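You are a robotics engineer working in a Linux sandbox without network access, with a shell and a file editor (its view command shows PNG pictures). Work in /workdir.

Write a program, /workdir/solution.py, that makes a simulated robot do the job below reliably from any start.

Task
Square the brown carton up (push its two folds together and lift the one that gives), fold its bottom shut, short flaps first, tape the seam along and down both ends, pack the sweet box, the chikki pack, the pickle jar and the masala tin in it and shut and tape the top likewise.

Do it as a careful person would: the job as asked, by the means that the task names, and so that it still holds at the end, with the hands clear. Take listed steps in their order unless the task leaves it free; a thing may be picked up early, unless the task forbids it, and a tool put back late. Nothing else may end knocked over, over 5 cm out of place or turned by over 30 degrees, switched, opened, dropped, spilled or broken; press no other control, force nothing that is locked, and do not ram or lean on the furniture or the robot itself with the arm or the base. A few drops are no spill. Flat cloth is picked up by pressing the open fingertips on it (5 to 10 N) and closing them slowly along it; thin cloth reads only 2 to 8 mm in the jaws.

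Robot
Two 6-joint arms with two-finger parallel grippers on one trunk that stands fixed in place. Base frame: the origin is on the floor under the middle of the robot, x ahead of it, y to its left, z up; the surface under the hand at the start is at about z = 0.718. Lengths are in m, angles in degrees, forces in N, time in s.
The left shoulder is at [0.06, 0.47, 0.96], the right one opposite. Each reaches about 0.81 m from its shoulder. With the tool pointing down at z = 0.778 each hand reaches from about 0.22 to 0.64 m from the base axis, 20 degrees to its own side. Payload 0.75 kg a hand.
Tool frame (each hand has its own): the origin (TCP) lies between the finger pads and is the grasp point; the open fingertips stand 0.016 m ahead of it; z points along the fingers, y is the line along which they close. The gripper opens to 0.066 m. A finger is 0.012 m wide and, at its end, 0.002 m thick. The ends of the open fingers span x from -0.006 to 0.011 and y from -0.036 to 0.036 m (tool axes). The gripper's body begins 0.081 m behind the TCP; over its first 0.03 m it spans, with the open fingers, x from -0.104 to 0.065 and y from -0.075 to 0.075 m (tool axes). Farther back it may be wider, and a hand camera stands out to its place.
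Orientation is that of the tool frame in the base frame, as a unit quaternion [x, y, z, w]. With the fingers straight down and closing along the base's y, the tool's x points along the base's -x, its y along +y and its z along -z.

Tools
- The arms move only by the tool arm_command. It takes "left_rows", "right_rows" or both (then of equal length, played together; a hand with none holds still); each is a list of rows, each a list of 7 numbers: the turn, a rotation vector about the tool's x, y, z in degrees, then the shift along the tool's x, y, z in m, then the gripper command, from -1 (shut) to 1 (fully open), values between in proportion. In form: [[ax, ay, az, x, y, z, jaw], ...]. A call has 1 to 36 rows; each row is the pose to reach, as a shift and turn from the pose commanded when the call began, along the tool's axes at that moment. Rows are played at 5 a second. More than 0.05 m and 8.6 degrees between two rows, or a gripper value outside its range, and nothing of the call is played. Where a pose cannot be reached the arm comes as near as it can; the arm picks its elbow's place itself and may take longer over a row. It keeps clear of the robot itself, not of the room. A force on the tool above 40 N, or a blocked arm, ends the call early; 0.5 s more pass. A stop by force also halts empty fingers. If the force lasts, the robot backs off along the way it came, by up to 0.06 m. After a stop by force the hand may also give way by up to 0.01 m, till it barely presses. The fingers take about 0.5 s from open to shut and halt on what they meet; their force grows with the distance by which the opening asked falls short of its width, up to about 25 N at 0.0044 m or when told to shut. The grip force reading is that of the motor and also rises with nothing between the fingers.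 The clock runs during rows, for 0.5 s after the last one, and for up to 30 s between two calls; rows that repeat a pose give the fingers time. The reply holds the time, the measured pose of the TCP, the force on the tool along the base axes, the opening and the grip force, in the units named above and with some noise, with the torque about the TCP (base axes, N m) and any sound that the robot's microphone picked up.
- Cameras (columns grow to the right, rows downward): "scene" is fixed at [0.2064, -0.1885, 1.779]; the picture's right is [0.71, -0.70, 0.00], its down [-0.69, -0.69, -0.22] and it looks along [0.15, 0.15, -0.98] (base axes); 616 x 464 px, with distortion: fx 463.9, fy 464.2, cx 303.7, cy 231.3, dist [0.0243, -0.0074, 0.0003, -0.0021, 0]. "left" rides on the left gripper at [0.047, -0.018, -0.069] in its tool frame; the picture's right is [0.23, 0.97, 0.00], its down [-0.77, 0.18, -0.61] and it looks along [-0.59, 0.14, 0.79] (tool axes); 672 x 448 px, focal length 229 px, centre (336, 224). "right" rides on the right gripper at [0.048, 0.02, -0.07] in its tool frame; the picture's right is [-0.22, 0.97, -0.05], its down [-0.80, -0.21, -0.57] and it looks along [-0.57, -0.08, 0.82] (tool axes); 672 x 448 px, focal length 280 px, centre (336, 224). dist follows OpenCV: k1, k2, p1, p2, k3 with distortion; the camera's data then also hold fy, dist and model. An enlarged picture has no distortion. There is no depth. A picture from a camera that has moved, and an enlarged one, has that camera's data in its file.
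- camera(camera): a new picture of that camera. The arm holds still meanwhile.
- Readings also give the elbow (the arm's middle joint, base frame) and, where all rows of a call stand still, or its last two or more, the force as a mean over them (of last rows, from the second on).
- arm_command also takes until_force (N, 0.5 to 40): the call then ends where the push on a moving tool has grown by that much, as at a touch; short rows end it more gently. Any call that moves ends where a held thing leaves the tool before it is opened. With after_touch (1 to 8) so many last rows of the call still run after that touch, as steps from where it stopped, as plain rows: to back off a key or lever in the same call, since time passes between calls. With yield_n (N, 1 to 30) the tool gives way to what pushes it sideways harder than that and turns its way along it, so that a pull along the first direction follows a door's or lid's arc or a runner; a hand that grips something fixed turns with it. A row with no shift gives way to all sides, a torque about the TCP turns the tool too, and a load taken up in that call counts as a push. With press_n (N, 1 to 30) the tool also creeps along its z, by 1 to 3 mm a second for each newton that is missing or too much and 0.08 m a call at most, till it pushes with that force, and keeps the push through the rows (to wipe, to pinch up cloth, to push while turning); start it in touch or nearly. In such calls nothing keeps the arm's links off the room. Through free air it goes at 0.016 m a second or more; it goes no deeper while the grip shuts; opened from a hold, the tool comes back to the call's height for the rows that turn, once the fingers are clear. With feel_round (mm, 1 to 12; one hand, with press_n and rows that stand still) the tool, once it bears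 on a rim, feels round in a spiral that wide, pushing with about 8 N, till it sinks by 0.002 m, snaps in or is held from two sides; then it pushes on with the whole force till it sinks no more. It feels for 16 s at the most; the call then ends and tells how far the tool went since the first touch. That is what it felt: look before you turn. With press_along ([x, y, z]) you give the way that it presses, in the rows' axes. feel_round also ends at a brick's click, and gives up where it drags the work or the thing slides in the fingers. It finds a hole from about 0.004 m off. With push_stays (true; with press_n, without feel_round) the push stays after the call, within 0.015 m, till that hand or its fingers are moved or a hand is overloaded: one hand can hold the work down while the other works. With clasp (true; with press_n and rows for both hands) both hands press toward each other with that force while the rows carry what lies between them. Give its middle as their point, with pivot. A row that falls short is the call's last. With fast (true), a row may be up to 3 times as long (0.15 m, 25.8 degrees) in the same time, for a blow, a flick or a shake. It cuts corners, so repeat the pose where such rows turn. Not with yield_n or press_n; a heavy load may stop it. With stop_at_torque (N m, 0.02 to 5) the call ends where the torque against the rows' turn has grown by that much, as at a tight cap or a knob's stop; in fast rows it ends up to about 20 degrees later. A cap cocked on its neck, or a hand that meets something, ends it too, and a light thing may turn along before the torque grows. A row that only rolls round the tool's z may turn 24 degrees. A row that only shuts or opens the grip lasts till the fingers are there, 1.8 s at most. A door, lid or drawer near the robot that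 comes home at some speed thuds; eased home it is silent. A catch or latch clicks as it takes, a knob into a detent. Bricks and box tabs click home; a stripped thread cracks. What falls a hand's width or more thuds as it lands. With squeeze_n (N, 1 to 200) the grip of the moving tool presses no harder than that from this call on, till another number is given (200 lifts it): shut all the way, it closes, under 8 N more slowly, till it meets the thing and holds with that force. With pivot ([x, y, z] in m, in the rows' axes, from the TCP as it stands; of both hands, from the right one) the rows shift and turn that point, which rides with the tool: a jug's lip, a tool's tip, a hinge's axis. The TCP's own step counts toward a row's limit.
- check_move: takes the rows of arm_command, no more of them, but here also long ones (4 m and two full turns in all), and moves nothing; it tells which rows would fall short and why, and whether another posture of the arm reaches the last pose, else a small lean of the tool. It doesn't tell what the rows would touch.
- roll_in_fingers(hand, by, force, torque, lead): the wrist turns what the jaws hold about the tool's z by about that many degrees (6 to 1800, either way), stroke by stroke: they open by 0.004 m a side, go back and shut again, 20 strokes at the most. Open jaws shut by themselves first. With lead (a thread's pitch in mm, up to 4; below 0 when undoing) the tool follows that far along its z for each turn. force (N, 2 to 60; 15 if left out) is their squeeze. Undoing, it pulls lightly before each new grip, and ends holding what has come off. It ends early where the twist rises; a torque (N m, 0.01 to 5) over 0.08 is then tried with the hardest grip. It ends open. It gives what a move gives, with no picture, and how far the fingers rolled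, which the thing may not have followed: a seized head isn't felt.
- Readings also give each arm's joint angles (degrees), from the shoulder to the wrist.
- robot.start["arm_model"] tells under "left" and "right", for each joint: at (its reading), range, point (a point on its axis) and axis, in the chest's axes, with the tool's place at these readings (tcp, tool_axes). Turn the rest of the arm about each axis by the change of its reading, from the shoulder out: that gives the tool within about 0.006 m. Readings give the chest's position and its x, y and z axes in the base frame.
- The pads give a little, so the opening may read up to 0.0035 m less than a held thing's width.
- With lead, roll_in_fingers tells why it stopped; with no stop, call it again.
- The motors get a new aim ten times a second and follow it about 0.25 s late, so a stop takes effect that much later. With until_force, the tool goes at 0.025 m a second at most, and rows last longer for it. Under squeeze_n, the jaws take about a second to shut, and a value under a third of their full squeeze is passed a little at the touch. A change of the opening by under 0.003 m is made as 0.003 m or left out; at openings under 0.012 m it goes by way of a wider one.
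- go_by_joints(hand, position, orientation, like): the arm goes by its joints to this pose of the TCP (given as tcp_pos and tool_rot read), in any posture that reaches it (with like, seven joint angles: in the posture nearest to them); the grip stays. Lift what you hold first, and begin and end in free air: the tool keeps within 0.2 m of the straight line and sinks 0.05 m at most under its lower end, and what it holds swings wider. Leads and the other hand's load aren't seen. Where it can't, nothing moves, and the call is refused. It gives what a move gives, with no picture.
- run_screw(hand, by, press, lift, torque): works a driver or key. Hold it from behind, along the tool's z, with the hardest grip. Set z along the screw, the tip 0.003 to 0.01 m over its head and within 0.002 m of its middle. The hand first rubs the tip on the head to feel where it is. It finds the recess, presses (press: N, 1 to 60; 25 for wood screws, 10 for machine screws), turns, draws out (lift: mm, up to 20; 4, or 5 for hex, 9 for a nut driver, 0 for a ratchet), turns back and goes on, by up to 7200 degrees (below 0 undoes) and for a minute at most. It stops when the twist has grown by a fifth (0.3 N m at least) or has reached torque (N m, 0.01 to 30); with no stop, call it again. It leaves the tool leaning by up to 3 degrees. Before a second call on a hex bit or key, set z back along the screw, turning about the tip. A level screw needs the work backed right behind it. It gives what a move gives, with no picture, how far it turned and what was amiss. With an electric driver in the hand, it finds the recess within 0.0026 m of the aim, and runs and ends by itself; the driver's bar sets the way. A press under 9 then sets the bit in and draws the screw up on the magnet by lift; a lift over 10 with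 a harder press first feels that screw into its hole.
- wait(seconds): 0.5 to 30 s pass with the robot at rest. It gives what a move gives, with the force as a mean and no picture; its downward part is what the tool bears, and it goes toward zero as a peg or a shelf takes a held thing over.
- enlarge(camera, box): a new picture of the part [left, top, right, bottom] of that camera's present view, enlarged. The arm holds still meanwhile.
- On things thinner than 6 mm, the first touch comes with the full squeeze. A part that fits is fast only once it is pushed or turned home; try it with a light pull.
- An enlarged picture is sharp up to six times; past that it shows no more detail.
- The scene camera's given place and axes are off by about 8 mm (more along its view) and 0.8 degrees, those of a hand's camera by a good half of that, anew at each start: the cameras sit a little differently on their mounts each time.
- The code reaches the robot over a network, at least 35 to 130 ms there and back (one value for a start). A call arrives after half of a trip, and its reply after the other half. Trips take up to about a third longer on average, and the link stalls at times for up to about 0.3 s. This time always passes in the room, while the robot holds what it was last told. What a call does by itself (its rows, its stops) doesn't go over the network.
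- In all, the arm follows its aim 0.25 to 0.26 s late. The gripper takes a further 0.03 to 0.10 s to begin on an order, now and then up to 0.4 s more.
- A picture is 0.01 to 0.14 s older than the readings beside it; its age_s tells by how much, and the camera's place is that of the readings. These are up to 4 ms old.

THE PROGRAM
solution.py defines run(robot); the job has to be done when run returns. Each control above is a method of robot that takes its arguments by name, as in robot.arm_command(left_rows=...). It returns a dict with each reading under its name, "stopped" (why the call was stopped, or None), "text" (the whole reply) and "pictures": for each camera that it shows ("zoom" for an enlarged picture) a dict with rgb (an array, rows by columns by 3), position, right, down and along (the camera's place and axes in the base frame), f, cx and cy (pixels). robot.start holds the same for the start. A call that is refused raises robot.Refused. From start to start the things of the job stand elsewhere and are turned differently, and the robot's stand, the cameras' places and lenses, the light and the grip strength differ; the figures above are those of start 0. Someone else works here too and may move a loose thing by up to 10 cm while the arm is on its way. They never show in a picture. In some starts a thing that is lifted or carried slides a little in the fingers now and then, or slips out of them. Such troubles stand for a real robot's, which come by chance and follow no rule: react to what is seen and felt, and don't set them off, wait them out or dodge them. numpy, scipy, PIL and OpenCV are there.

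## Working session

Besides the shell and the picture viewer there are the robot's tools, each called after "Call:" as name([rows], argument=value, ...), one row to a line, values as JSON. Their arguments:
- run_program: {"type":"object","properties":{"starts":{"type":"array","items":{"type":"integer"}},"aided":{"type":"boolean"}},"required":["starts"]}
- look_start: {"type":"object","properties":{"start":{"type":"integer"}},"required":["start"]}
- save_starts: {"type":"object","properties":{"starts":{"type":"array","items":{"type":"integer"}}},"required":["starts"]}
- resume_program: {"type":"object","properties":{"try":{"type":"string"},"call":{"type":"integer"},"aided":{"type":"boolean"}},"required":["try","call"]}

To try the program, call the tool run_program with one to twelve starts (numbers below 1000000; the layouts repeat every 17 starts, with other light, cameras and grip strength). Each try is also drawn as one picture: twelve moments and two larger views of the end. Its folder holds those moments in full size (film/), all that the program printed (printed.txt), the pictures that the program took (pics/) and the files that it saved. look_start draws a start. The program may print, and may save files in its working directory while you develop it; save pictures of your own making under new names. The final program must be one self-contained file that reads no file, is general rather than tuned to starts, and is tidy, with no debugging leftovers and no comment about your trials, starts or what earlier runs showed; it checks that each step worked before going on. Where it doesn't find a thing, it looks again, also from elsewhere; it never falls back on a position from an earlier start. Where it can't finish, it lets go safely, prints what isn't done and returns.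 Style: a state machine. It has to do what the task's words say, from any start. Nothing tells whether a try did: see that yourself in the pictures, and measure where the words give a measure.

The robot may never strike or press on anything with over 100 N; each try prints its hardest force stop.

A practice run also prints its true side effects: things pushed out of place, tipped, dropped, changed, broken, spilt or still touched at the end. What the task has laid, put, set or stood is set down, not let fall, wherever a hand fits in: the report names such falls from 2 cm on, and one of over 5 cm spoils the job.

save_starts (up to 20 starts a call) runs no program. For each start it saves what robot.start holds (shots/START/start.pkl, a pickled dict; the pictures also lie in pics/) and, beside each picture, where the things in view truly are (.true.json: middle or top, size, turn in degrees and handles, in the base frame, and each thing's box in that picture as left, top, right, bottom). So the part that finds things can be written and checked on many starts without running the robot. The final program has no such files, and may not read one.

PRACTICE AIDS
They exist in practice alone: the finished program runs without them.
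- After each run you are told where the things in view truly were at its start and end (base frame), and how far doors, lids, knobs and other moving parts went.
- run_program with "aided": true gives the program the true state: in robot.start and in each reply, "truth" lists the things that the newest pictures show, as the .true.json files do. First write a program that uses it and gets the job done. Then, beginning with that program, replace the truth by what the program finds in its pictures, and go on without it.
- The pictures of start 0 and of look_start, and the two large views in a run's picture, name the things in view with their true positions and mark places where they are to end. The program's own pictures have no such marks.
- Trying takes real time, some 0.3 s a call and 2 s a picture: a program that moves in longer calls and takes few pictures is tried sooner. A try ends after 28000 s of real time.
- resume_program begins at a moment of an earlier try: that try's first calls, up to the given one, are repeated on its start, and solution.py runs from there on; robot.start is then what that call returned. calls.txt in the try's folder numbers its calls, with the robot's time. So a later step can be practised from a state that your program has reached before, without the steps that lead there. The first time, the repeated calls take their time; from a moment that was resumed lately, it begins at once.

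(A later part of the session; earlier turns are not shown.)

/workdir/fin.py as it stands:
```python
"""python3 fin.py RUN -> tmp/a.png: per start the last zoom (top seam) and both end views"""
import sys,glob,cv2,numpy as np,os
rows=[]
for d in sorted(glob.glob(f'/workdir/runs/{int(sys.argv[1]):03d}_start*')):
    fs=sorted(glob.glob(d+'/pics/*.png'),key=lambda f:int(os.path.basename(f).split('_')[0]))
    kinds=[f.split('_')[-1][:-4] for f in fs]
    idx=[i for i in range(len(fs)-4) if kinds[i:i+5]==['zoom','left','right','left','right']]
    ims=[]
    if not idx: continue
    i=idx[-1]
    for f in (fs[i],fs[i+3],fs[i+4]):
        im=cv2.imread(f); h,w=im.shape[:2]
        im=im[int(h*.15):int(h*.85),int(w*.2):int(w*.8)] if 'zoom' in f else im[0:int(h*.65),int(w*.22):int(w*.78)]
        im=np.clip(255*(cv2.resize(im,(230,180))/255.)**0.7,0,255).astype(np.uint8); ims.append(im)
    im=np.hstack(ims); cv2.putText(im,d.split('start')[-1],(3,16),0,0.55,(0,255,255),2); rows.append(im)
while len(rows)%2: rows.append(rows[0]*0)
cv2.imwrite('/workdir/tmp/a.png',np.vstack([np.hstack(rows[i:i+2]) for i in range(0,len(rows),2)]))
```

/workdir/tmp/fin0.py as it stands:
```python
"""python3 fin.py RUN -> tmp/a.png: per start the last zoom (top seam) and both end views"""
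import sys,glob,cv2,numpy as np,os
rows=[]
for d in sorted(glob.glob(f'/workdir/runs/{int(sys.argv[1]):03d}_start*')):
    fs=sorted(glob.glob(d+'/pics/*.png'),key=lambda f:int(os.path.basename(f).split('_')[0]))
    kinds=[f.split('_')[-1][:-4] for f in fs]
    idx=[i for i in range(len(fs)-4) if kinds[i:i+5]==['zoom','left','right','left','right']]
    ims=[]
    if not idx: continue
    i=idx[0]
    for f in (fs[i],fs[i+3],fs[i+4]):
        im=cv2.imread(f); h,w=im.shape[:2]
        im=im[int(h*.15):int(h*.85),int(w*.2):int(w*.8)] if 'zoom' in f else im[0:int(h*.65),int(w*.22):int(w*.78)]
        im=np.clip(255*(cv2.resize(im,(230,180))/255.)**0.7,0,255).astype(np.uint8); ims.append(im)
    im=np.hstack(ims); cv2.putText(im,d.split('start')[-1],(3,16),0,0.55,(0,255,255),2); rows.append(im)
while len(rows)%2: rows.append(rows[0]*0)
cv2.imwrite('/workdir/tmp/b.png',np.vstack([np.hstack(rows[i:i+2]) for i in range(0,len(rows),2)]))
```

Call:
run_program(starts=[748,749,751,753,754,755,756,759,760,762,763,764])

```text
start 748: the program ran to its end; ended at 1289 s after 740 calls; force stops 0; side effects: none; picture: runs/091_start748/film.png
truly, at the start (base frame, m): brown carton middle [0.401, -0.123, 0.72], turned -69.0 degrees; sweet box middle [0.518, 0.155, 0.736], turned -78.0 degrees; brown carton inside top [0.354, -0.14, 0.797], turned -69.0 degrees; chikki pack middle [0.378, 0.119, 0.732], turned -90.0 degrees; pickle jar middle [0.363, 0.25, 0.749], turned 76.0 degrees; masala tin middle [0.449, 0.25, 0.742], turned -1.0 degrees; brown carton left bottom flap middle [0.304, -0.121, 0.727], turned to 0.0 degrees (shut 90.0, open 0.0); brown carton front bottom flap middle [0.313, -0.156, 0.72], turned to 0.0 degrees (shut 90.0, open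 0.0); brown carton left wall middle [0.388, -0.09, 0.727], turned to 2.0 degrees (shut 90.0, open 0.0); brown carton back bottom flap middle [0.366, -0.296, 0.729], turned to 0.0 degrees (shut 90.0, open 0.0); brown carton left top flap middle [0.473, -0.058, 0.727], turned to 0.0 degrees (shut 90.0, open 0.0); brown carton back wall middle [0.453, -0.263, 0.729], turned to 178.0 degrees (shut 90.0, open 0.0); brown carton front top flap middle [0.489, -0.09, 0.72], turned to 0.0 degrees (shut 90.0, open 0.0); brown carton back top flap middle [0.541, -0.23, 0.729], turned to 0.0 degrees (shut 90.0, open 0.0)
truly, at the end (base frame, m): brown carton middle [0.377, -0.158, 0.776], turned 159.0 degrees; red tape gun middle [0.395, -0.635, 0.747], turned -68.0 degrees
truly, parts that move: brown carton left bottom flap turns from 90 (shut) to 0 (open) degrees: 0 at the start, 0 to 172 on the way, 89.7 at the end; brown carton front bottom flap turns from 90 (shut) to 0 (open) degrees: 0 at the start, -6.7 to 90.4 on the way, 90.1 at the end; brown carton left wall turns from 90 (shut) to 0 (open) degrees: 2 at the start, 2 to 135 on the way, 87.4 at the end; brown carton back bottom flap turns from 90 (shut) to 0 (open) degrees: 0 at the start, -7.6 to 90.4 on the way, 90.1 at the end; brown carton left top flap turns from 90 (shut) to 0 (open) degrees: 0 at the start, -1.1 to 172 on the way, 95.6 at the end; brown carton back wall turns from 90 (shut) to 0 (open) degrees: 178 at the start, 45 to 178 on the way, 92.6 at the end; brown carton front top flap turns from 90 (shut) to 0 (open) degrees: 0 at the start, -152.5 to 90.5 on the way, 90.4 at the end; brown carton back top flap turns from 90 (shut) to 0 (open) degrees: 0 at the start, -152.2 to 90.5 on the way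, 90.4 at the end
The carton is packed and taped.

start 749: the program ran to its end; ended at 1367 s after 800 calls; force stops 0; side effects: none; picture: runs/091_start749/film.png
truly, at the start (base frame, m): brown carton middle [0.385, -0.137, 0.714], turned -73.0 degrees; sweet box middle [0.473, 0.232, 0.731], turned -130.0 degrees; brown carton inside top [0.337, -0.151, 0.791], turned -73.0 degrees; chikki pack middle [0.352, 0.102, 0.726], turned 86.0 degrees; pickle jar middle [0.338, 0.236, 0.741], turned 166.0 degrees; masala tin middle [0.51, 0.071, 0.734], turned -53.0 degrees; brown carton left wall middle [0.374, -0.103, 0.721], turned to 2.0 degrees (shut 90.0, open 0.0); brown carton left bottom flap middle [0.288, -0.129, 0.721], turned to 0.0 degrees (shut 90.0, open 0.0); brown carton left top flap middle [0.46, -0.077, 0.721], turned to 0.0 degrees (shut 90.0, open 0.0); brown carton front bottom flap middle [0.295, -0.164, 0.714], turned to 0.0 degrees (shut 90.0, open 0.0); brown carton back bottom flap middle [0.339, -0.307, 0.723], turned to 0.0 degrees (shut 90.0, open 0.0); brown carton front top flap middle [0.474, -0.109, 0.714], turned to 0.0 degrees (shut 90.0, open 0.0); brown carton back wall middle [0.428, -0.28, 0.723], turned to 178.0 degrees (shut 90.0, open 0.0); brown carton back top flap middle [0.518, -0.252, 0.723], turned to 0.0 degrees (shut 90.0, open 0.0)
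truly, at the end (base frame, m): brown carton middle [0.376, -0.152, 0.77], turned 159.0 degrees; red tape gun middle [0.523, -0.463, 0.742], turned 29.0 degrees
truly, parts that move: brown carton left wall turns from 90 (shut) to 0 (open) degrees: 2 at the start, 2 to 135 on the way, 87.4 at the end; brown carton left bottom flap turns from 90 (shut) to 0 (open) degrees: 0 at the start, 0 to 172 on the way, 89.8 at the end; brown carton left top flap turns from 90 (shut) to 0 (open) degrees: 0 at the start, -0.8 to 172 on the way, 95.1 at the end; brown carton front bottom flap turns from 90 (shut) to 0 (open) degrees: 0 at the start, -7.3 to 90.4 on the way, 90.1 at the end; brown carton back bottom flap turns from 90 (shut) to 0 (open) degrees: 0 at the start, -8.1 to 90.4 on the way, 90.1 at the end; brown carton front top flap turns from 90 (shut) to 0 (open) degrees: 0 at the start, -150.2 to 90.5 on the way, 90.4 at the end; brown carton back wall turns from 90 (shut) to 0 (open) degrees: 178 at the start, 45 to 178 on the way, 92.6 at the end; brown carton back top flap turns from 90 (shut) to 0 (open) degrees: 0 at the start, -152.1 to 90.4 on the way, 90.4 at the end
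clear_table: the masala tin has been moved
The carton is packed and taped.

start 751: the program ran to its end; ended at 1417 s after 815 calls; force stops 0; side effects: none; picture: runs/091_start751/film.png
truly, at the start (base frame, m): brown carton middle [0.3, -0.236, 0.719], turned -107.0 degrees; sweet box middle [0.39, 0.087, 0.735], turned 22.0 degrees; brown carton inside top [0.253, -0.221, 0.796], turned -107.0 degrees; chikki pack middle [0.502, 0.004, 0.73], turned -170.0 degrees; pickle jar middle [0.365, 0.273, 0.746], turned 153.0 degrees; masala tin middle [0.415, -0.011, 0.741], turned 92.0 degrees; brown carton front top flap middle [0.39, -0.264, 0.719], turned to 0.0 degrees (shut 90.0, open 0.0); brown carton left top flap middle [0.396, -0.229, 0.726], turned to 0.0 degrees (shut 90.0, open 0.0); brown carton back top flap middle [0.345, -0.407, 0.728], turned to 0.0 degrees (shut 90.0, open 0.0); brown carton left wall middle [0.31, -0.202, 0.726], turned to 2.0 degrees (shut 90.0, open 0.0); brown carton back wall middle [0.255, -0.379, 0.728], turned to 178.0 degrees (shut 90.0, open 0.0); brown carton left bottom flap middle [0.224, -0.176, 0.726], turned to 0.0 degrees (shut 90.0, open 0.0); brown carton front bottom flap middle [0.21, -0.208, 0.719], turned to 0.0 degrees (shut 90.0, open 0.0); brown carton back bottom flap middle [0.166, -0.351, 0.728], turned to 0.0 degrees (shut 90.0, open 0.0); red tape gun middle [0.34, -0.58, 0.746], turned 1.0 degrees; leaflet middle [0.7, -0.212, 0.85], turned -100.0 degrees
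truly, at the end (base frame, m): brown carton middle [0.387, -0.149, 0.775], turned 159.0 degrees; red tape gun middle [0.342, -0.58, 0.746], turned 1.0 degrees
truly, parts that move: brown carton front top flap turns from 90 (shut) to 0 (open) degrees: 0 at the start, -150.9 to 90.5 on the way, 90.4 at the end; brown carton left top flap turns from 90 (shut) to 0 (open) degrees: 0 at the start, -1 to 172 on the way, 95.1 at the end; brown carton back top flap turns from 90 (shut) to 0 (open) degrees: 0 at the start, -149.8 to 90.5 on the way, 90.5 at the end; brown carton left wall turns from 90 (shut) to 0 (open) degrees: 2 at the start, 2 to 135 on the way, 87.5 at the end; brown carton back wall turns from 90 (shut) to 0 (open) degrees: 178 at the start, 45 to 178 on the way, 92.5 at the end; brown carton left bottom flap turns from 90 (shut) to 0 (open) degrees: 0 at the start, 0 to 172 on the way, 89.8 at the end; brown carton front bottom flap turns from 90 (shut) to 0 (open) degrees: 0 at the start, -6 to 90.4 on the way, 90 at the end; brown carton back bottom flap turns from 90 (shut) to 0 (open) degrees: 0 at the start, -6.4 to 90.4 on the way, 90.1 at the end
pack: the chikki pack has been moved
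The carton is packed and taped.

start 753: the program ran to its end; ended at 1288 s after 737 calls; force stops 0; side effects: none; picture: runs/091_start753/film.png
truly, at the start (base frame, m): brown carton middle [0.377, -0.126, 0.717], turned -77.0 degrees; sweet box middle [0.444, 0.126, 0.733], turned 107.0 degrees; brown carton inside top [0.329, -0.137, 0.793], turned -77.0 degrees; chikki pack middle [0.574, 0.098, 0.729], turned 116.0 degrees; pickle jar middle [0.302, 0.115, 0.745], turned 120.0 degrees; masala tin middle [0.286, 0.281, 0.737], turned -172.0 degrees; brown carton left bottom flap middle [0.282, -0.111, 0.723], turned to 0.0 degrees (shut 90.0, open 0.0); brown carton left wall middle [0.37, -0.092, 0.723], turned to 2.0 degrees (shut 90.0, open 0.0); brown carton front bottom flap middle [0.286, -0.146, 0.717], turned to 0.0 degrees (shut 90.0, open 0.0); brown carton back bottom flap middle [0.319, -0.293, 0.726], turned to 0.0 degrees (shut 90.0, open 0.0); brown carton left top flap middle [0.458, -0.072, 0.723], turned to 0.0 degrees (shut 90.0, open 0.0); brown carton back wall middle [0.41, -0.272, 0.726], turned to 178.0 degrees (shut 90.0, open 0.0); brown carton front top flap middle [0.469, -0.105, 0.717], turned to 0.0 degrees (shut 90.0, open 0.0); brown carton back top flap middle [0.502, -0.252, 0.726], turned to 0.0 degrees (shut 90.0, open 0.0)
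truly, at the end (base frame, m): brown carton middle [0.38, -0.15, 0.772], turned 160.0 degrees
truly, parts that move: brown carton left bottom flap turns from 90 (shut) to 0 (open) degrees: 0 at the start, 0 to 172 on the way, 89.7 at the end; brown carton left wall turns from 90 (shut) to 0 (open) degrees: 2 at the start, 2 to 135 on the way, 87.5 at the end; brown carton front bottom flap turns from 90 (shut) to 0 (open) degrees: 0 at the start, -7.2 to 90.4 on the way, 90 at the end; brown carton back bottom flap turns from 90 (shut) to 0 (open) degrees: 0 at the start, -7.1 to 90.4 on the way, 90.1 at the end; brown carton left top flap turns from 90 (shut) to 0 (open) degrees: 0 at the start, -0.6 to 172 on the way, 96 at the end; brown carton back wall turns from 90 (shut) to 0 (open) degrees: 178 at the start, 45 to 178 on the way, 92.5 at the end; brown carton front top flap turns from 90 (shut) to 0 (open) degrees: 0 at the start, -150.4 to 90.5 on the way, 90.4 at the end; brown carton back top flap turns from 90 (shut) to 0 (open) degrees: 0 at the start, -151.6 to 90.5 on the way, 90.5 at the end
The carton is packed and taped.

start 754: the program ran to its end; ended at 1291 s after 774 calls; force stops 0; side effects: none; picture: runs/091_start754/film.png
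truly, at the start (base frame, m): brown carton middle [0.367, -0.234, 0.715], turned -87.0 degrees; sweet box middle [0.343, 0.214, 0.732], turned 165.0 degrees; brown carton inside top [0.317, -0.236, 0.792], turned -87.0 degrees; chikki pack middle [0.452, -0.001, 0.729], turned -155.0 degrees; pickle jar middle [0.335, 0.06, 0.744], turned 174.0 degrees; masala tin middle [0.316, -0.046, 0.738], turned 146.0 degrees; brown carton back wall middle [0.375, -0.383, 0.724], turned to 178.0 degrees (shut 90.0, open 0.0); brown carton back top flap middle [0.469, -0.378, 0.724], turned to 0.0 degrees (shut 90.0, open 0.0); brown carton right wall middle [0.377, -0.419, 0.718], turned to 2.0 degrees (shut 90.0, open 0.0); brown carton right top flap middle [0.467, -0.413, 0.718], turned to -0.0 degrees (shut 90.0, open 0.0); brown carton front top flap middle [0.46, -0.228, 0.715], turned to 0.0 degrees (shut 90.0, open 0.0); brown carton left wall middle [0.365, -0.199, 0.722], turned to 2.0 degrees (shut 90.0, open 0.0); brown carton left top flap middle [0.454, -0.194, 0.722], turned to 0.0 degrees (shut 90.0, open 0.0); brown carton back bottom flap middle [0.281, -0.389, 0.724], turned to 0.0 degrees (shut 90.0, open 0.0); brown carton right bottom flap middle [0.287, -0.423, 0.718], turned to -0.0 degrees (shut 90.0, open 0.0); leaflet middle [0.686, -0.353, 0.846], turned -100.0 degrees
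truly, at the end (base frame, m): brown carton middle [0.384, -0.147, 0.771], turned 160.0 degrees; brown carton front top flap middle [0.397, -0.111, 0.826], turned to 90.4 degrees (shut 90.0, open 0.0); brown carton right top flap middle [0.339, -0.047, 0.818], turned to 96.5 degrees (shut 90.0, open 0.0); brown carton back top flap middle [0.419, -0.037, 0.826], turned to 90.5 degrees (shut 90.0, open 0.0); brown carton left top flap middle [0.477, -0.101, 0.818], turned to 96.7 degrees (shut 90.0, open 0.0); brown carton right wall middle [0.303, -0.035, 0.771], turned to 87.7 degrees (shut 90.0, open 0.0)
truly, parts that move: brown carton back wall turns from 90 (shut) to 0 (open) degrees: 178 at the start, 45 to 178 on the way, 92.3 at the end; brown carton back top flap turns from 90 (shut) to 0 (open) degrees: 0 at the start, -149.1 to 90.5 on the way, 90.5 at the end; brown carton right wall turns from 90 (shut) to 0 (open) degrees: 2 at the start, 2 to 135 on the way, 87.7 at the end; brown carton right top flap turns from 90 (shut) to 0 (open) degrees: -0 at the start, -0 to 172 on the way, 96.5 at the end; brown carton front top flap turns from 90 (shut) to 0 (open) degrees: 0 at the start, -149.3 to 90.6 on the way, 90.4 at the end; brown carton left wall turns from 90 (shut) to 0 (open) degrees: 2 at the start, 2 to 135 on the way, 87.7 at the end; brown carton left top flap turns from 90 (shut) to 0 (open) degrees: 0 at the start, -3.2 to 172 on the way, 96.7 at the end; brown carton back bottom flap turns from 90 (shut) to 0 (open) degrees: 0 at the start, -7.9 to 90.4 on the way, 90.1 at the end
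fold_bottom_shorts: the carton has been moved
The carton is packed and taped.

start 755: the program ran to its end; ended at 1279 s after 772 calls; force stops 0; side effects: none; picture: runs/091_start755/film.png
truly, at the start (base frame, m): brown carton middle [0.349, -0.116, 0.714], turned -117.0 degrees; sweet box middle [0.434, 0.293, 0.729], turned -114.0 degrees; brown carton inside top [0.305, -0.093, 0.791], turned -117.0 degrees; chikki pack middle [0.531, 0.052, 0.727], turned 132.0 degrees; pickle jar middle [0.368, 0.134, 0.74], turned -144.0 degrees; masala tin middle [0.332, 0.326, 0.734], turned -161.0 degrees; brown carton left top flap middle [0.445, -0.126, 0.72], turned to 0.0 degrees (shut 90.0, open 0.0); brown carton left wall middle [0.365, -0.085, 0.72], turned to 2.0 degrees (shut 90.0, open 0.0); brown carton front top flap middle [0.433, -0.159, 0.714], turned to 0.0 degrees (shut 90.0, open 0.0); brown carton left bottom flap middle [0.285, -0.044, 0.72], turned to 0.0 degrees (shut 90.0, open 0.0); brown carton front bottom flap middle [0.266, -0.073, 0.714], turned to 0.0 degrees (shut 90.0, open 0.0); brown carton back wall middle [0.281, -0.25, 0.723], turned to 178.0 degrees (shut 90.0, open 0.0); brown carton back top flap middle [0.365, -0.292, 0.723], turned to 0.0 degrees (shut 90.0, open 0.0); brown carton back bottom flap middle [0.198, -0.207, 0.723], turned to 0.0 degrees (shut 90.0, open 0.0); leaflet middle [0.694, -0.319, 0.845], turned -93.0 degrees
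truly, at the end (base frame, m): brown carton middle [0.381, -0.151, 0.77], turned 160.0 degrees; red tape gun middle [0.287, -0.531, 0.741], turned -76.0 degrees
truly, parts that move: brown carton left top flap turns from 90 (shut) to 0 (open) degrees: 0 at the start, -0.5 to 172 on the way, 96.1 at the end; brown carton left wall turns from 90 (shut) to 0 (open) degrees: 2 at the start, 2 to 135 on the way, 87.5 at the end; brown carton front top flap turns from 90 (shut) to 0 (open) degrees: 0 at the start, -150.5 to 90.5 on the way, 90.4 at the end; brown carton left bottom flap turns from 90 (shut) to 0 (open) degrees: 0 at the start, 0 to 172 on the way, 89.7 at the end; brown carton front bottom flap turns from 90 (shut) to 0 (open) degrees: 0 at the start, -6.1 to 90.4 on the way, 90.1 at the end; brown carton back wall turns from 90 (shut) to 0 (open) degrees: 178 at the start, 45 to 178 on the way, 92.5 at the end; brown carton back top flap turns from 90 (shut) to 0 (open) degrees: 0 at the start, -153.6 to 90.5 on the way, 90.5 at the end; brown carton back bottom flap turns from 90 (shut) to 0 (open) degrees: 0 at the start, -6.8 to 90.4 on the way, 90.1 at the end
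clear_table: the pickle jar has been moved
The carton is packed and taped.

start 756: the program ran to its end; ended at 1287 s after 740 calls; force stops 0; side effects: none; picture: runs/091_start756/film.png
truly, at the start (base frame, m): brown carton middle [0.489, -0.191, 0.724], turned -106.0 degrees; sweet box middle [0.403, 0.234, 0.741], turned -42.0 degrees; brown carton inside top [0.441, -0.178, 0.801], turned -106.0 degrees; chikki pack middle [0.501, 0.071, 0.736], turned -10.0 degrees; pickle jar middle [0.513, -0.029, 0.753], turned -113.0 degrees; masala tin middle [0.311, 0.059, 0.744], turned -114.0 degrees; brown carton front bottom flap middle [0.399, -0.166, 0.724], turned to 0.0 degrees (shut 90.0, open 0.0); brown carton left bottom flap middle [0.412, -0.133, 0.731], turned to 0.0 degrees (shut 90.0, open 0.0); brown carton back bottom flap middle [0.358, -0.31, 0.733], turned to 0.0 degrees (shut 90.0, open 0.0); brown carton left wall middle [0.499, -0.158, 0.731], turned to 2.0 degrees (shut 90.0, open 0.0); brown carton back wall middle [0.448, -0.336, 0.733], turned to 178.0 degrees (shut 90.0, open 0.0); brown carton left top flap middle [0.585, -0.182, 0.731], turned to 0.0 degrees (shut 90.0, open 0.0); brown carton front top flap middle [0.579, -0.217, 0.724], turned to 0.0 degrees (shut 90.0, open 0.0); brown carton back top flap middle [0.539, -0.361, 0.733], turned to 0.0 degrees (shut 90.0, open 0.0); leaflet middle [0.78, -0.219, 0.855], turned -104.0 degrees
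truly, at the end (base frame, m): brown carton middle [0.376, -0.143, 0.78], turned 161.0 degrees; red tape gun middle [0.49, -0.592, 0.751], turned -3.0 degrees
truly, parts that move: brown carton front bottom flap turns from 90 (shut) to 0 (open) degrees: 0 at the start, -6 to 90.5 on the way, 90.2 at the end; brown carton left bottom flap turns from 90 (shut) to 0 (open) degrees: 0 at the start, 0 to 172 on the way, 89.9 at the end; brown carton back bottom flap turns from 90 (shut) to 0 (open) degrees: 0 at the start, -6.5 to 90.5 on the way, 90.2 at the end; brown carton left wall turns from 90 (shut) to 0 (open) degrees: 2 at the start, 2 to 135 on the way, 87.8 at the end; brown carton back wall turns from 90 (shut) to 0 (open) degrees: 178 at the start, 45 to 178 on the way, 92.2 at the end; brown carton left top flap turns from 90 (shut) to 0 (open) degrees: 0 at the start, 0 to 172 on the way, 95.3 at the end; brown carton front top flap turns from 90 (shut) to 0 (open) degrees: 0 at the start, -150.9 to 90.5 on the way, 90.4 at the end; brown carton back top flap turns from 90 (shut) to 0 (open) degrees: 0 at the start, -153.9 to 90.5 on the way, 90.4 at the end
The carton is packed and taped.

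start 759: the program ran to its end; ended at 1377 s after 811 calls; force stops 0; side effects: none; picture: runs/091_start759/film.png
truly, at the start (base frame, m): sweet box middle [0.388, 0.322, 0.746], turned 62.0 degrees; brown carton inside top [0.296, -0.011, 0.805], turned -89.0 degrees; chikki pack middle [0.499, 0.245, 0.741], turned 127.0 degrees; pickle jar middle [0.375, 0.133, 0.756], turned -8.0 degrees; masala tin middle [0.283, 0.173, 0.75], turned -103.0 degrees; brown carton left bottom flap middle [0.255, 0.023, 0.735], turned to 0.0 degrees (shut 90.0, open 0.0); brown carton front bottom flap middle [0.252, -0.012, 0.728], turned to 0.0 degrees (shut 90.0, open 0.0); brown carton left wall middle [0.345, 0.025, 0.735], turned to 2.0 degrees (shut 90.0, open 0.0); brown carton back bottom flap middle [0.255, -0.162, 0.737], turned to 0.0 degrees (shut 90.0, open 0.0); brown carton back wall middle [0.349, -0.16, 0.737], turned to 178.0 degrees (shut 90.0, open 0.0); brown carton left top flap middle [0.435, 0.027, 0.735], turned to 0.0 degrees (shut 90.0, open 0.0); brown carton front top flap middle [0.44, -0.008, 0.728], turned to 0.0 degrees (shut 90.0, open 0.0); brown carton back top flap middle [0.443, -0.158, 0.737], turned to 0.0 degrees (shut 90.0, open 0.0)
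truly, at the end (base frame, m): brown carton middle [0.382, -0.147, 0.784], turned 160.0 degrees; red tape gun middle [0.515, -0.401, 0.755], turned 52.0 degrees
truly, parts that move: brown carton left bottom flap turns from 90 (shut) to 0 (open) degrees: 0 at the start, 0 to 172 on the way, 89.7 at the end; brown carton front bottom flap turns from 90 (shut) to 0 (open) degrees: 0 at the start, -6.2 to 90.4 on the way, 90.1 at the end; brown carton left wall turns from 90 (shut) to 0 (open) degrees: 2 at the start, 2 to 135 on the way, 87.5 at the end; brown carton back bottom flap turns from 90 (shut) to 0 (open) degrees: 0 at the start, -6.7 to 90.4 on the way, 90.1 at the end; brown carton back wall turns from 90 (shut) to 0 (open) degrees: 178 at the start, 45 to 178 on the way, 92.5 at the end; brown carton left top flap turns from 90 (shut) to 0 (open) degrees: 0 at the start, -5.7 to 172 on the way, 95.6 at the end; brown carton front top flap turns from 90 (shut) to 0 (open) degrees: 0 at the start, -148.6 to 90.5 on the way, 90.4 at the end; brown carton back top flap turns from 90 (shut) to 0 (open) degrees: 0 at the start, -151.9 to 90.4 on the way, 90.4 at the end
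clear_table: the pickle jar has been moved
The carton is packed and taped.

start 760: the program ran to its end; ended at 1298 s after 774 calls; force stops 0; side effects: none; picture: runs/091_start760/film.png
truly, at the start (base frame, m): brown carton middle [0.365, -0.094, 0.731], turned -38.0 degrees; sweet box middle [0.495, 0.121, 0.747], turned 17.0 degrees; brown carton inside top [0.334, -0.133, 0.808], turned -38.0 degrees; chikki pack middle [0.457, 0.24, 0.743], turned 83.0 degrees; pickle jar middle [0.375, 0.214, 0.759], turned 87.0 degrees; masala tin middle [0.323, 0.075, 0.754], turned -172.0 degrees; brown carton left top flap middle [0.393, -0.002, 0.738], turned to 0.0 degrees (shut 90.0, open 0.0); brown carton front top flap middle [0.423, -0.021, 0.731], turned to 0.0 degrees (shut 90.0, open 0.0); brown carton left wall middle [0.337, -0.073, 0.738], turned to 2.0 degrees (shut 90.0, open 0.0); brown carton left bottom flap middle [0.281, -0.143, 0.738], turned to 0.0 degrees (shut 90.0, open 0.0); brown carton front bottom flap middle [0.307, -0.168, 0.731], turned to 0.0 degrees (shut 90.0, open 0.0); brown carton back bottom flap middle [0.424, -0.261, 0.74], turned to 0.0 degrees (shut 90.0, open 0.0); brown carton back wall middle [0.482, -0.187, 0.74], turned to 178.0 degrees (shut 90.0, open 0.0); brown carton back top flap middle [0.54, -0.113, 0.74], turned to 0.0 degrees (shut 90.0, open 0.0)
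truly, at the end (base frame, m): brown carton middle [0.378, -0.154, 0.787], turned 159.0 degrees; red tape gun middle [0.432, -0.56, 0.758], turned 19.0 degrees
truly, parts that move: brown carton left top flap turns from 90 (shut) to 0 (open) degrees: 0 at the start, -4.6 to 172 on the way, 96.2 at the end; brown carton front top flap turns from 90 (shut) to 0 (open) degrees: 0 at the start, -148.6 to 90.5 on the way, 90.4 at the end; brown carton left wall turns from 90 (shut) to 0 (open) degrees: 2 at the start, 2 to 135 on the way, 87.5 at the end; brown carton left bottom flap turns from 90 (shut) to 0 (open) degrees: 0 at the start, 0 to 172 on the way, 89.8 at the end; brown carton front bottom flap turns from 90 (shut) to 0 (open) degrees: 0 at the start, -6.8 to 90.4 on the way, 90.1 at the end; brown carton back bottom flap turns from 90 (shut) to 0 (open) degrees: 0 at the start, -7.4 to 90.4 on the way, 90.1 at the end; brown carton back wall turns from 90 (shut) to 0 (open) degrees: 178 at the start, 45 to 178 on the way, 92.5 at the end; brown carton back top flap turns from 90 (shut) to 0 (open) degrees: 0 at the start, -154.5 to 90.5 on the way, 90.4 at the end
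The carton is packed and taped.

start 762: the program ran to its end; ended at 1364 s after 793 calls; force stops 0; side effects: none; picture: runs/091_start762/film.png
truly, at the start (base frame, m): brown carton middle [0.339, -0.194, 0.722], turned -103.0 degrees; sweet box middle [0.593, 0.152, 0.739], turned 66.0 degrees; brown carton inside top [0.29, -0.183, 0.799], turned -103.0 degrees; chikki pack middle [0.435, 0.111, 0.734], turned -143.0 degrees; pickle jar middle [0.603, -0.162, 0.75], turned 111.0 degrees; masala tin middle [0.501, -0.078, 0.744], turned 128.0 degrees; brown carton back top flap middle [0.396, -0.362, 0.731], turned to 0.0 degrees (shut 90.0, open 0.0); brown carton back wall middle [0.304, -0.34, 0.731], turned to 178.0 degrees (shut 90.0, open 0.0); brown carton front top flap middle [0.43, -0.216, 0.722], turned to 0.0 degrees (shut 90.0, open 0.0); brown carton left bottom flap middle [0.259, -0.14, 0.729], turned to 0.0 degrees (shut 90.0, open 0.0); brown carton left top flap middle [0.434, -0.181, 0.729], turned to 0.0 degrees (shut 90.0, open 0.0); brown carton left wall middle [0.347, -0.16, 0.729], turned to 2.0 degrees (shut 90.0, open 0.0); brown carton back bottom flap middle [0.213, -0.319, 0.731], turned to 0.0 degrees (shut 90.0, open 0.0); brown carton front bottom flap middle [0.247, -0.173, 0.722], turned to 0.0 degrees (shut 90.0, open 0.0); red tape gun middle [0.422, -0.675, 0.75], turned 60.0 degrees
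truly, at the end (base frame, m): brown carton middle [0.388, -0.153, 0.778], turned 161.0 degrees; red tape gun middle [0.429, -0.677, 0.75], turned 57.0 degrees
truly, parts that move: brown carton back top flap turns from 90 (shut) to 0 (open) degrees: 0 at the start, -150.4 to 90.4 on the way, 90.4 at the end; brown carton back wall turns from 90 (shut) to 0 (open) degrees: 178 at the start, 45 to 178 on the way, 92.6 at the end; brown carton front top flap turns from 90 (shut) to 0 (open) degrees: 0 at the start, -150.4 to 90.5 on the way, 90.3 at the end; brown carton left bottom flap turns from 90 (shut) to 0 (open) degrees: 0 at the start, 0 to 172 on the way, 90 at the end; brown carton left top flap turns from 90 (shut) to 0 (open) degrees: 0 at the start, -1.9 to 172 on the way, 95.5 at the end; brown carton left wall turns from 90 (shut) to 0 (open) degrees: 2 at the start, 2 to 135 on the way, 87.4 at the end; brown carton back bottom flap turns from 90 (shut) to 0 (open) degrees: 0 at the start, -7.3 to 90.7 on the way, 90.2 at the end; brown carton front bottom flap turns from 90 (shut) to 0 (open) degrees: 0 at the start, -6 to 90.6 on the way, 90.2 at the end
The carton is packed and taped.

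start 763: the program ran to its end; ended at 1309 s after 744 calls; force stops 0; side effects: none; picture: runs/091_start763/film.png
truly, at the start (base frame, m): brown carton middle [0.335, -0.193, 0.727], turned -95.0 degrees; sweet box middle [0.401, 0.081, 0.744], turned -108.0 degrees; brown carton inside top [0.286, -0.189, 0.804], turned -95.0 degrees; chikki pack middle [0.55, 0.261, 0.74], turned -111.0 degrees; pickle jar middle [0.592, 0.032, 0.756], turned 100.0 degrees; masala tin middle [0.318, 0.06, 0.747], turned 114.0 degrees; brown carton left wall middle [0.339, -0.158, 0.734], turned to 2.0 degrees (shut 90.0, open 0.0); brown carton left top flap middle [0.428, -0.166, 0.734], turned to 0.0 degrees (shut 90.0, open 0.0); brown carton front top flap middle [0.429, -0.201, 0.727], turned to 0.0 degrees (shut 90.0, open 0.0); brown carton left bottom flap middle [0.249, -0.15, 0.734], turned to 0.0 degrees (shut 90.0, open 0.0); brown carton front bottom flap middle [0.242, -0.185, 0.727], turned to 0.0 degrees (shut 90.0, open 0.0); brown carton back wall middle [0.322, -0.342, 0.736], turned to 178.0 degrees (shut 90.0, open 0.0); brown carton back top flap middle [0.416, -0.351, 0.736], turned to 0.0 degrees (shut 90.0, open 0.0); brown carton back bottom flap middle [0.229, -0.334, 0.736], turned to 0.0 degrees (shut 90.0, open 0.0); leaflet middle [0.778, -0.271, 0.858], turned -87.0 degrees
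truly, at the end (base frame, m): brown carton middle [0.382, -0.144, 0.783], turned 161.0 degrees; red tape gun middle [0.444, -0.601, 0.754], turned 41.0 degrees
truly, parts that move: brown carton left wall turns from 90 (shut) to 0 (open) degrees: 2 at the start, 2 to 135 on the way, 87.4 at the end; brown carton left top flap turns from 90 (shut) to 0 (open) degrees: 0 at the start, -0.1 to 172 on the way, 95.8 at the end; brown carton front top flap turns from 90 (shut) to 0 (open) degrees: 0 at the start, -149.1 to 90.5 on the way, 90.4 at the end; brown carton left bottom flap turns from 90 (shut) to 0 (open) degrees: 0 at the start, 0 to 172 on the way, 89.9 at the end; brown carton front bottom flap turns from 90 (shut) to 0 (open) degrees: 0 at the start, -6 to 90.6 on the way, 90.2 at the end; brown carton back wall turns from 90 (shut) to 0 (open) degrees: 178 at the start, 45 to 178 on the way, 92.6 at the end; brown carton back top flap turns from 90 (shut) to 0 (open) degrees: 0 at the start, -152.3 to 90.5 on the way, 90.5 at the end; brown carton back bottom flap turns from 90 (shut) to 0 (open) degrees: 0 at the start, -6.3 to 90.7 on the way, 90.2 at the end
The carton is packed and taped.

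start 764: the program ran to its end; ended at 1357 s after 794 calls; force stops 0; side effects: none; picture: runs/091_start764/film.png
truly, at the start (base frame, m): brown carton middle [0.394, -0.093, 0.716], turned -82.0 degrees; sweet box middle [0.416, 0.066, 0.732], turned -168.0 degrees; brown carton inside top [0.344, -0.1, 0.793], turned -82.0 degrees; chikki pack middle [0.444, 0.218, 0.728], turned -6.0 degrees; pickle jar middle [0.286, 0.163, 0.744], turned 24.0 degrees; masala tin middle [0.553, 0.075, 0.737], turned -136.0 degrees; brown carton front bottom flap middle [0.301, -0.106, 0.716], turned to 0.0 degrees (shut 90.0, open 0.0); brown carton left bottom flap middle [0.3, -0.071, 0.723], turned to 0.0 degrees (shut 90.0, open 0.0); brown carton back bottom flap middle [0.321, -0.255, 0.725], turned to 0.0 degrees (shut 90.0, open 0.0); brown carton left wall middle [0.389, -0.058, 0.723], turned to 2.0 degrees (shut 90.0, open 0.0); brown carton back wall middle [0.414, -0.242, 0.725], turned to 178.0 degrees (shut 90.0, open 0.0); brown carton left top flap middle [0.478, -0.046, 0.723], turned to 0.0 degrees (shut 90.0, open 0.0); brown carton front top flap middle [0.487, -0.08, 0.716], turned to 0.0 degrees (shut 90.0, open 0.0); brown carton back top flap middle [0.507, -0.229, 0.725], turned to 0.0 degrees (shut 90.0, open 0.0)
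truly, at the end (base frame, m): brown carton middle [0.376, -0.151, 0.772], turned 161.0 degrees
truly, parts that move: brown carton front bottom flap turns from 90 (shut) to 0 (open) degrees: 0 at the start, -7.7 to 90.5 on the way, 90.1 at the end; brown carton left bottom flap turns from 90 (shut) to 0 (open) degrees: 0 at the start, 0 to 172 on the way, 89.9 at the end; brown carton back bottom flap turns from 90 (shut) to 0 (open) degrees: 0 at the start, -7.8 to 90.5 on the way, 90.1 at the end; brown carton left wall turns from 90 (shut) to 0 (open) degrees: 2 at the start, 2 to 135 on the way, 87.7 at the end; brown carton back wall turns from 90 (shut) to 0 (open) degrees: 178 at the start, 45 to 178 on the way, 92.3 at the end; brown carton left top flap turns from 90 (shut) to 0 (open) degrees: 0 at the start, 0 to 172 on the way, 96.2 at the end; brown carton front top flap turns from 90 (shut) to 0 (open) degrees: 0 at the start, -149.6 to 90.5 on the way, 90.4 at the end; brown carton back top flap turns from 90 (shut) to 0 (open) degrees: 0 at the start, -150.4 to 90.5 on the way, 90.5 at the end
clear_table: the masala tin has been moved
The carton is packed and taped.
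```

```bash
cd /workdir && cp solution.py old/solution_091.py && cp solution.py fallback_solution.py && python3 fin.py 91 && cp tmp/a.png tmp/c.png && python3 tmp/fin0.py 91 && python3 con.py 91; ls -la tmp/a.png tmp/b.png tmp/c.png; wc -l solution.py
```

```text
-rw-r--r-- 1 agent agent 1584160 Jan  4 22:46 tmp/a.png
-rw-r--r-- 1 agent agent 2084844 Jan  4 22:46 tmp/b.png
-rw-r--r-- 1 agent agent 2067452 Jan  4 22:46 tmp/c.png
2189 solution.py
```

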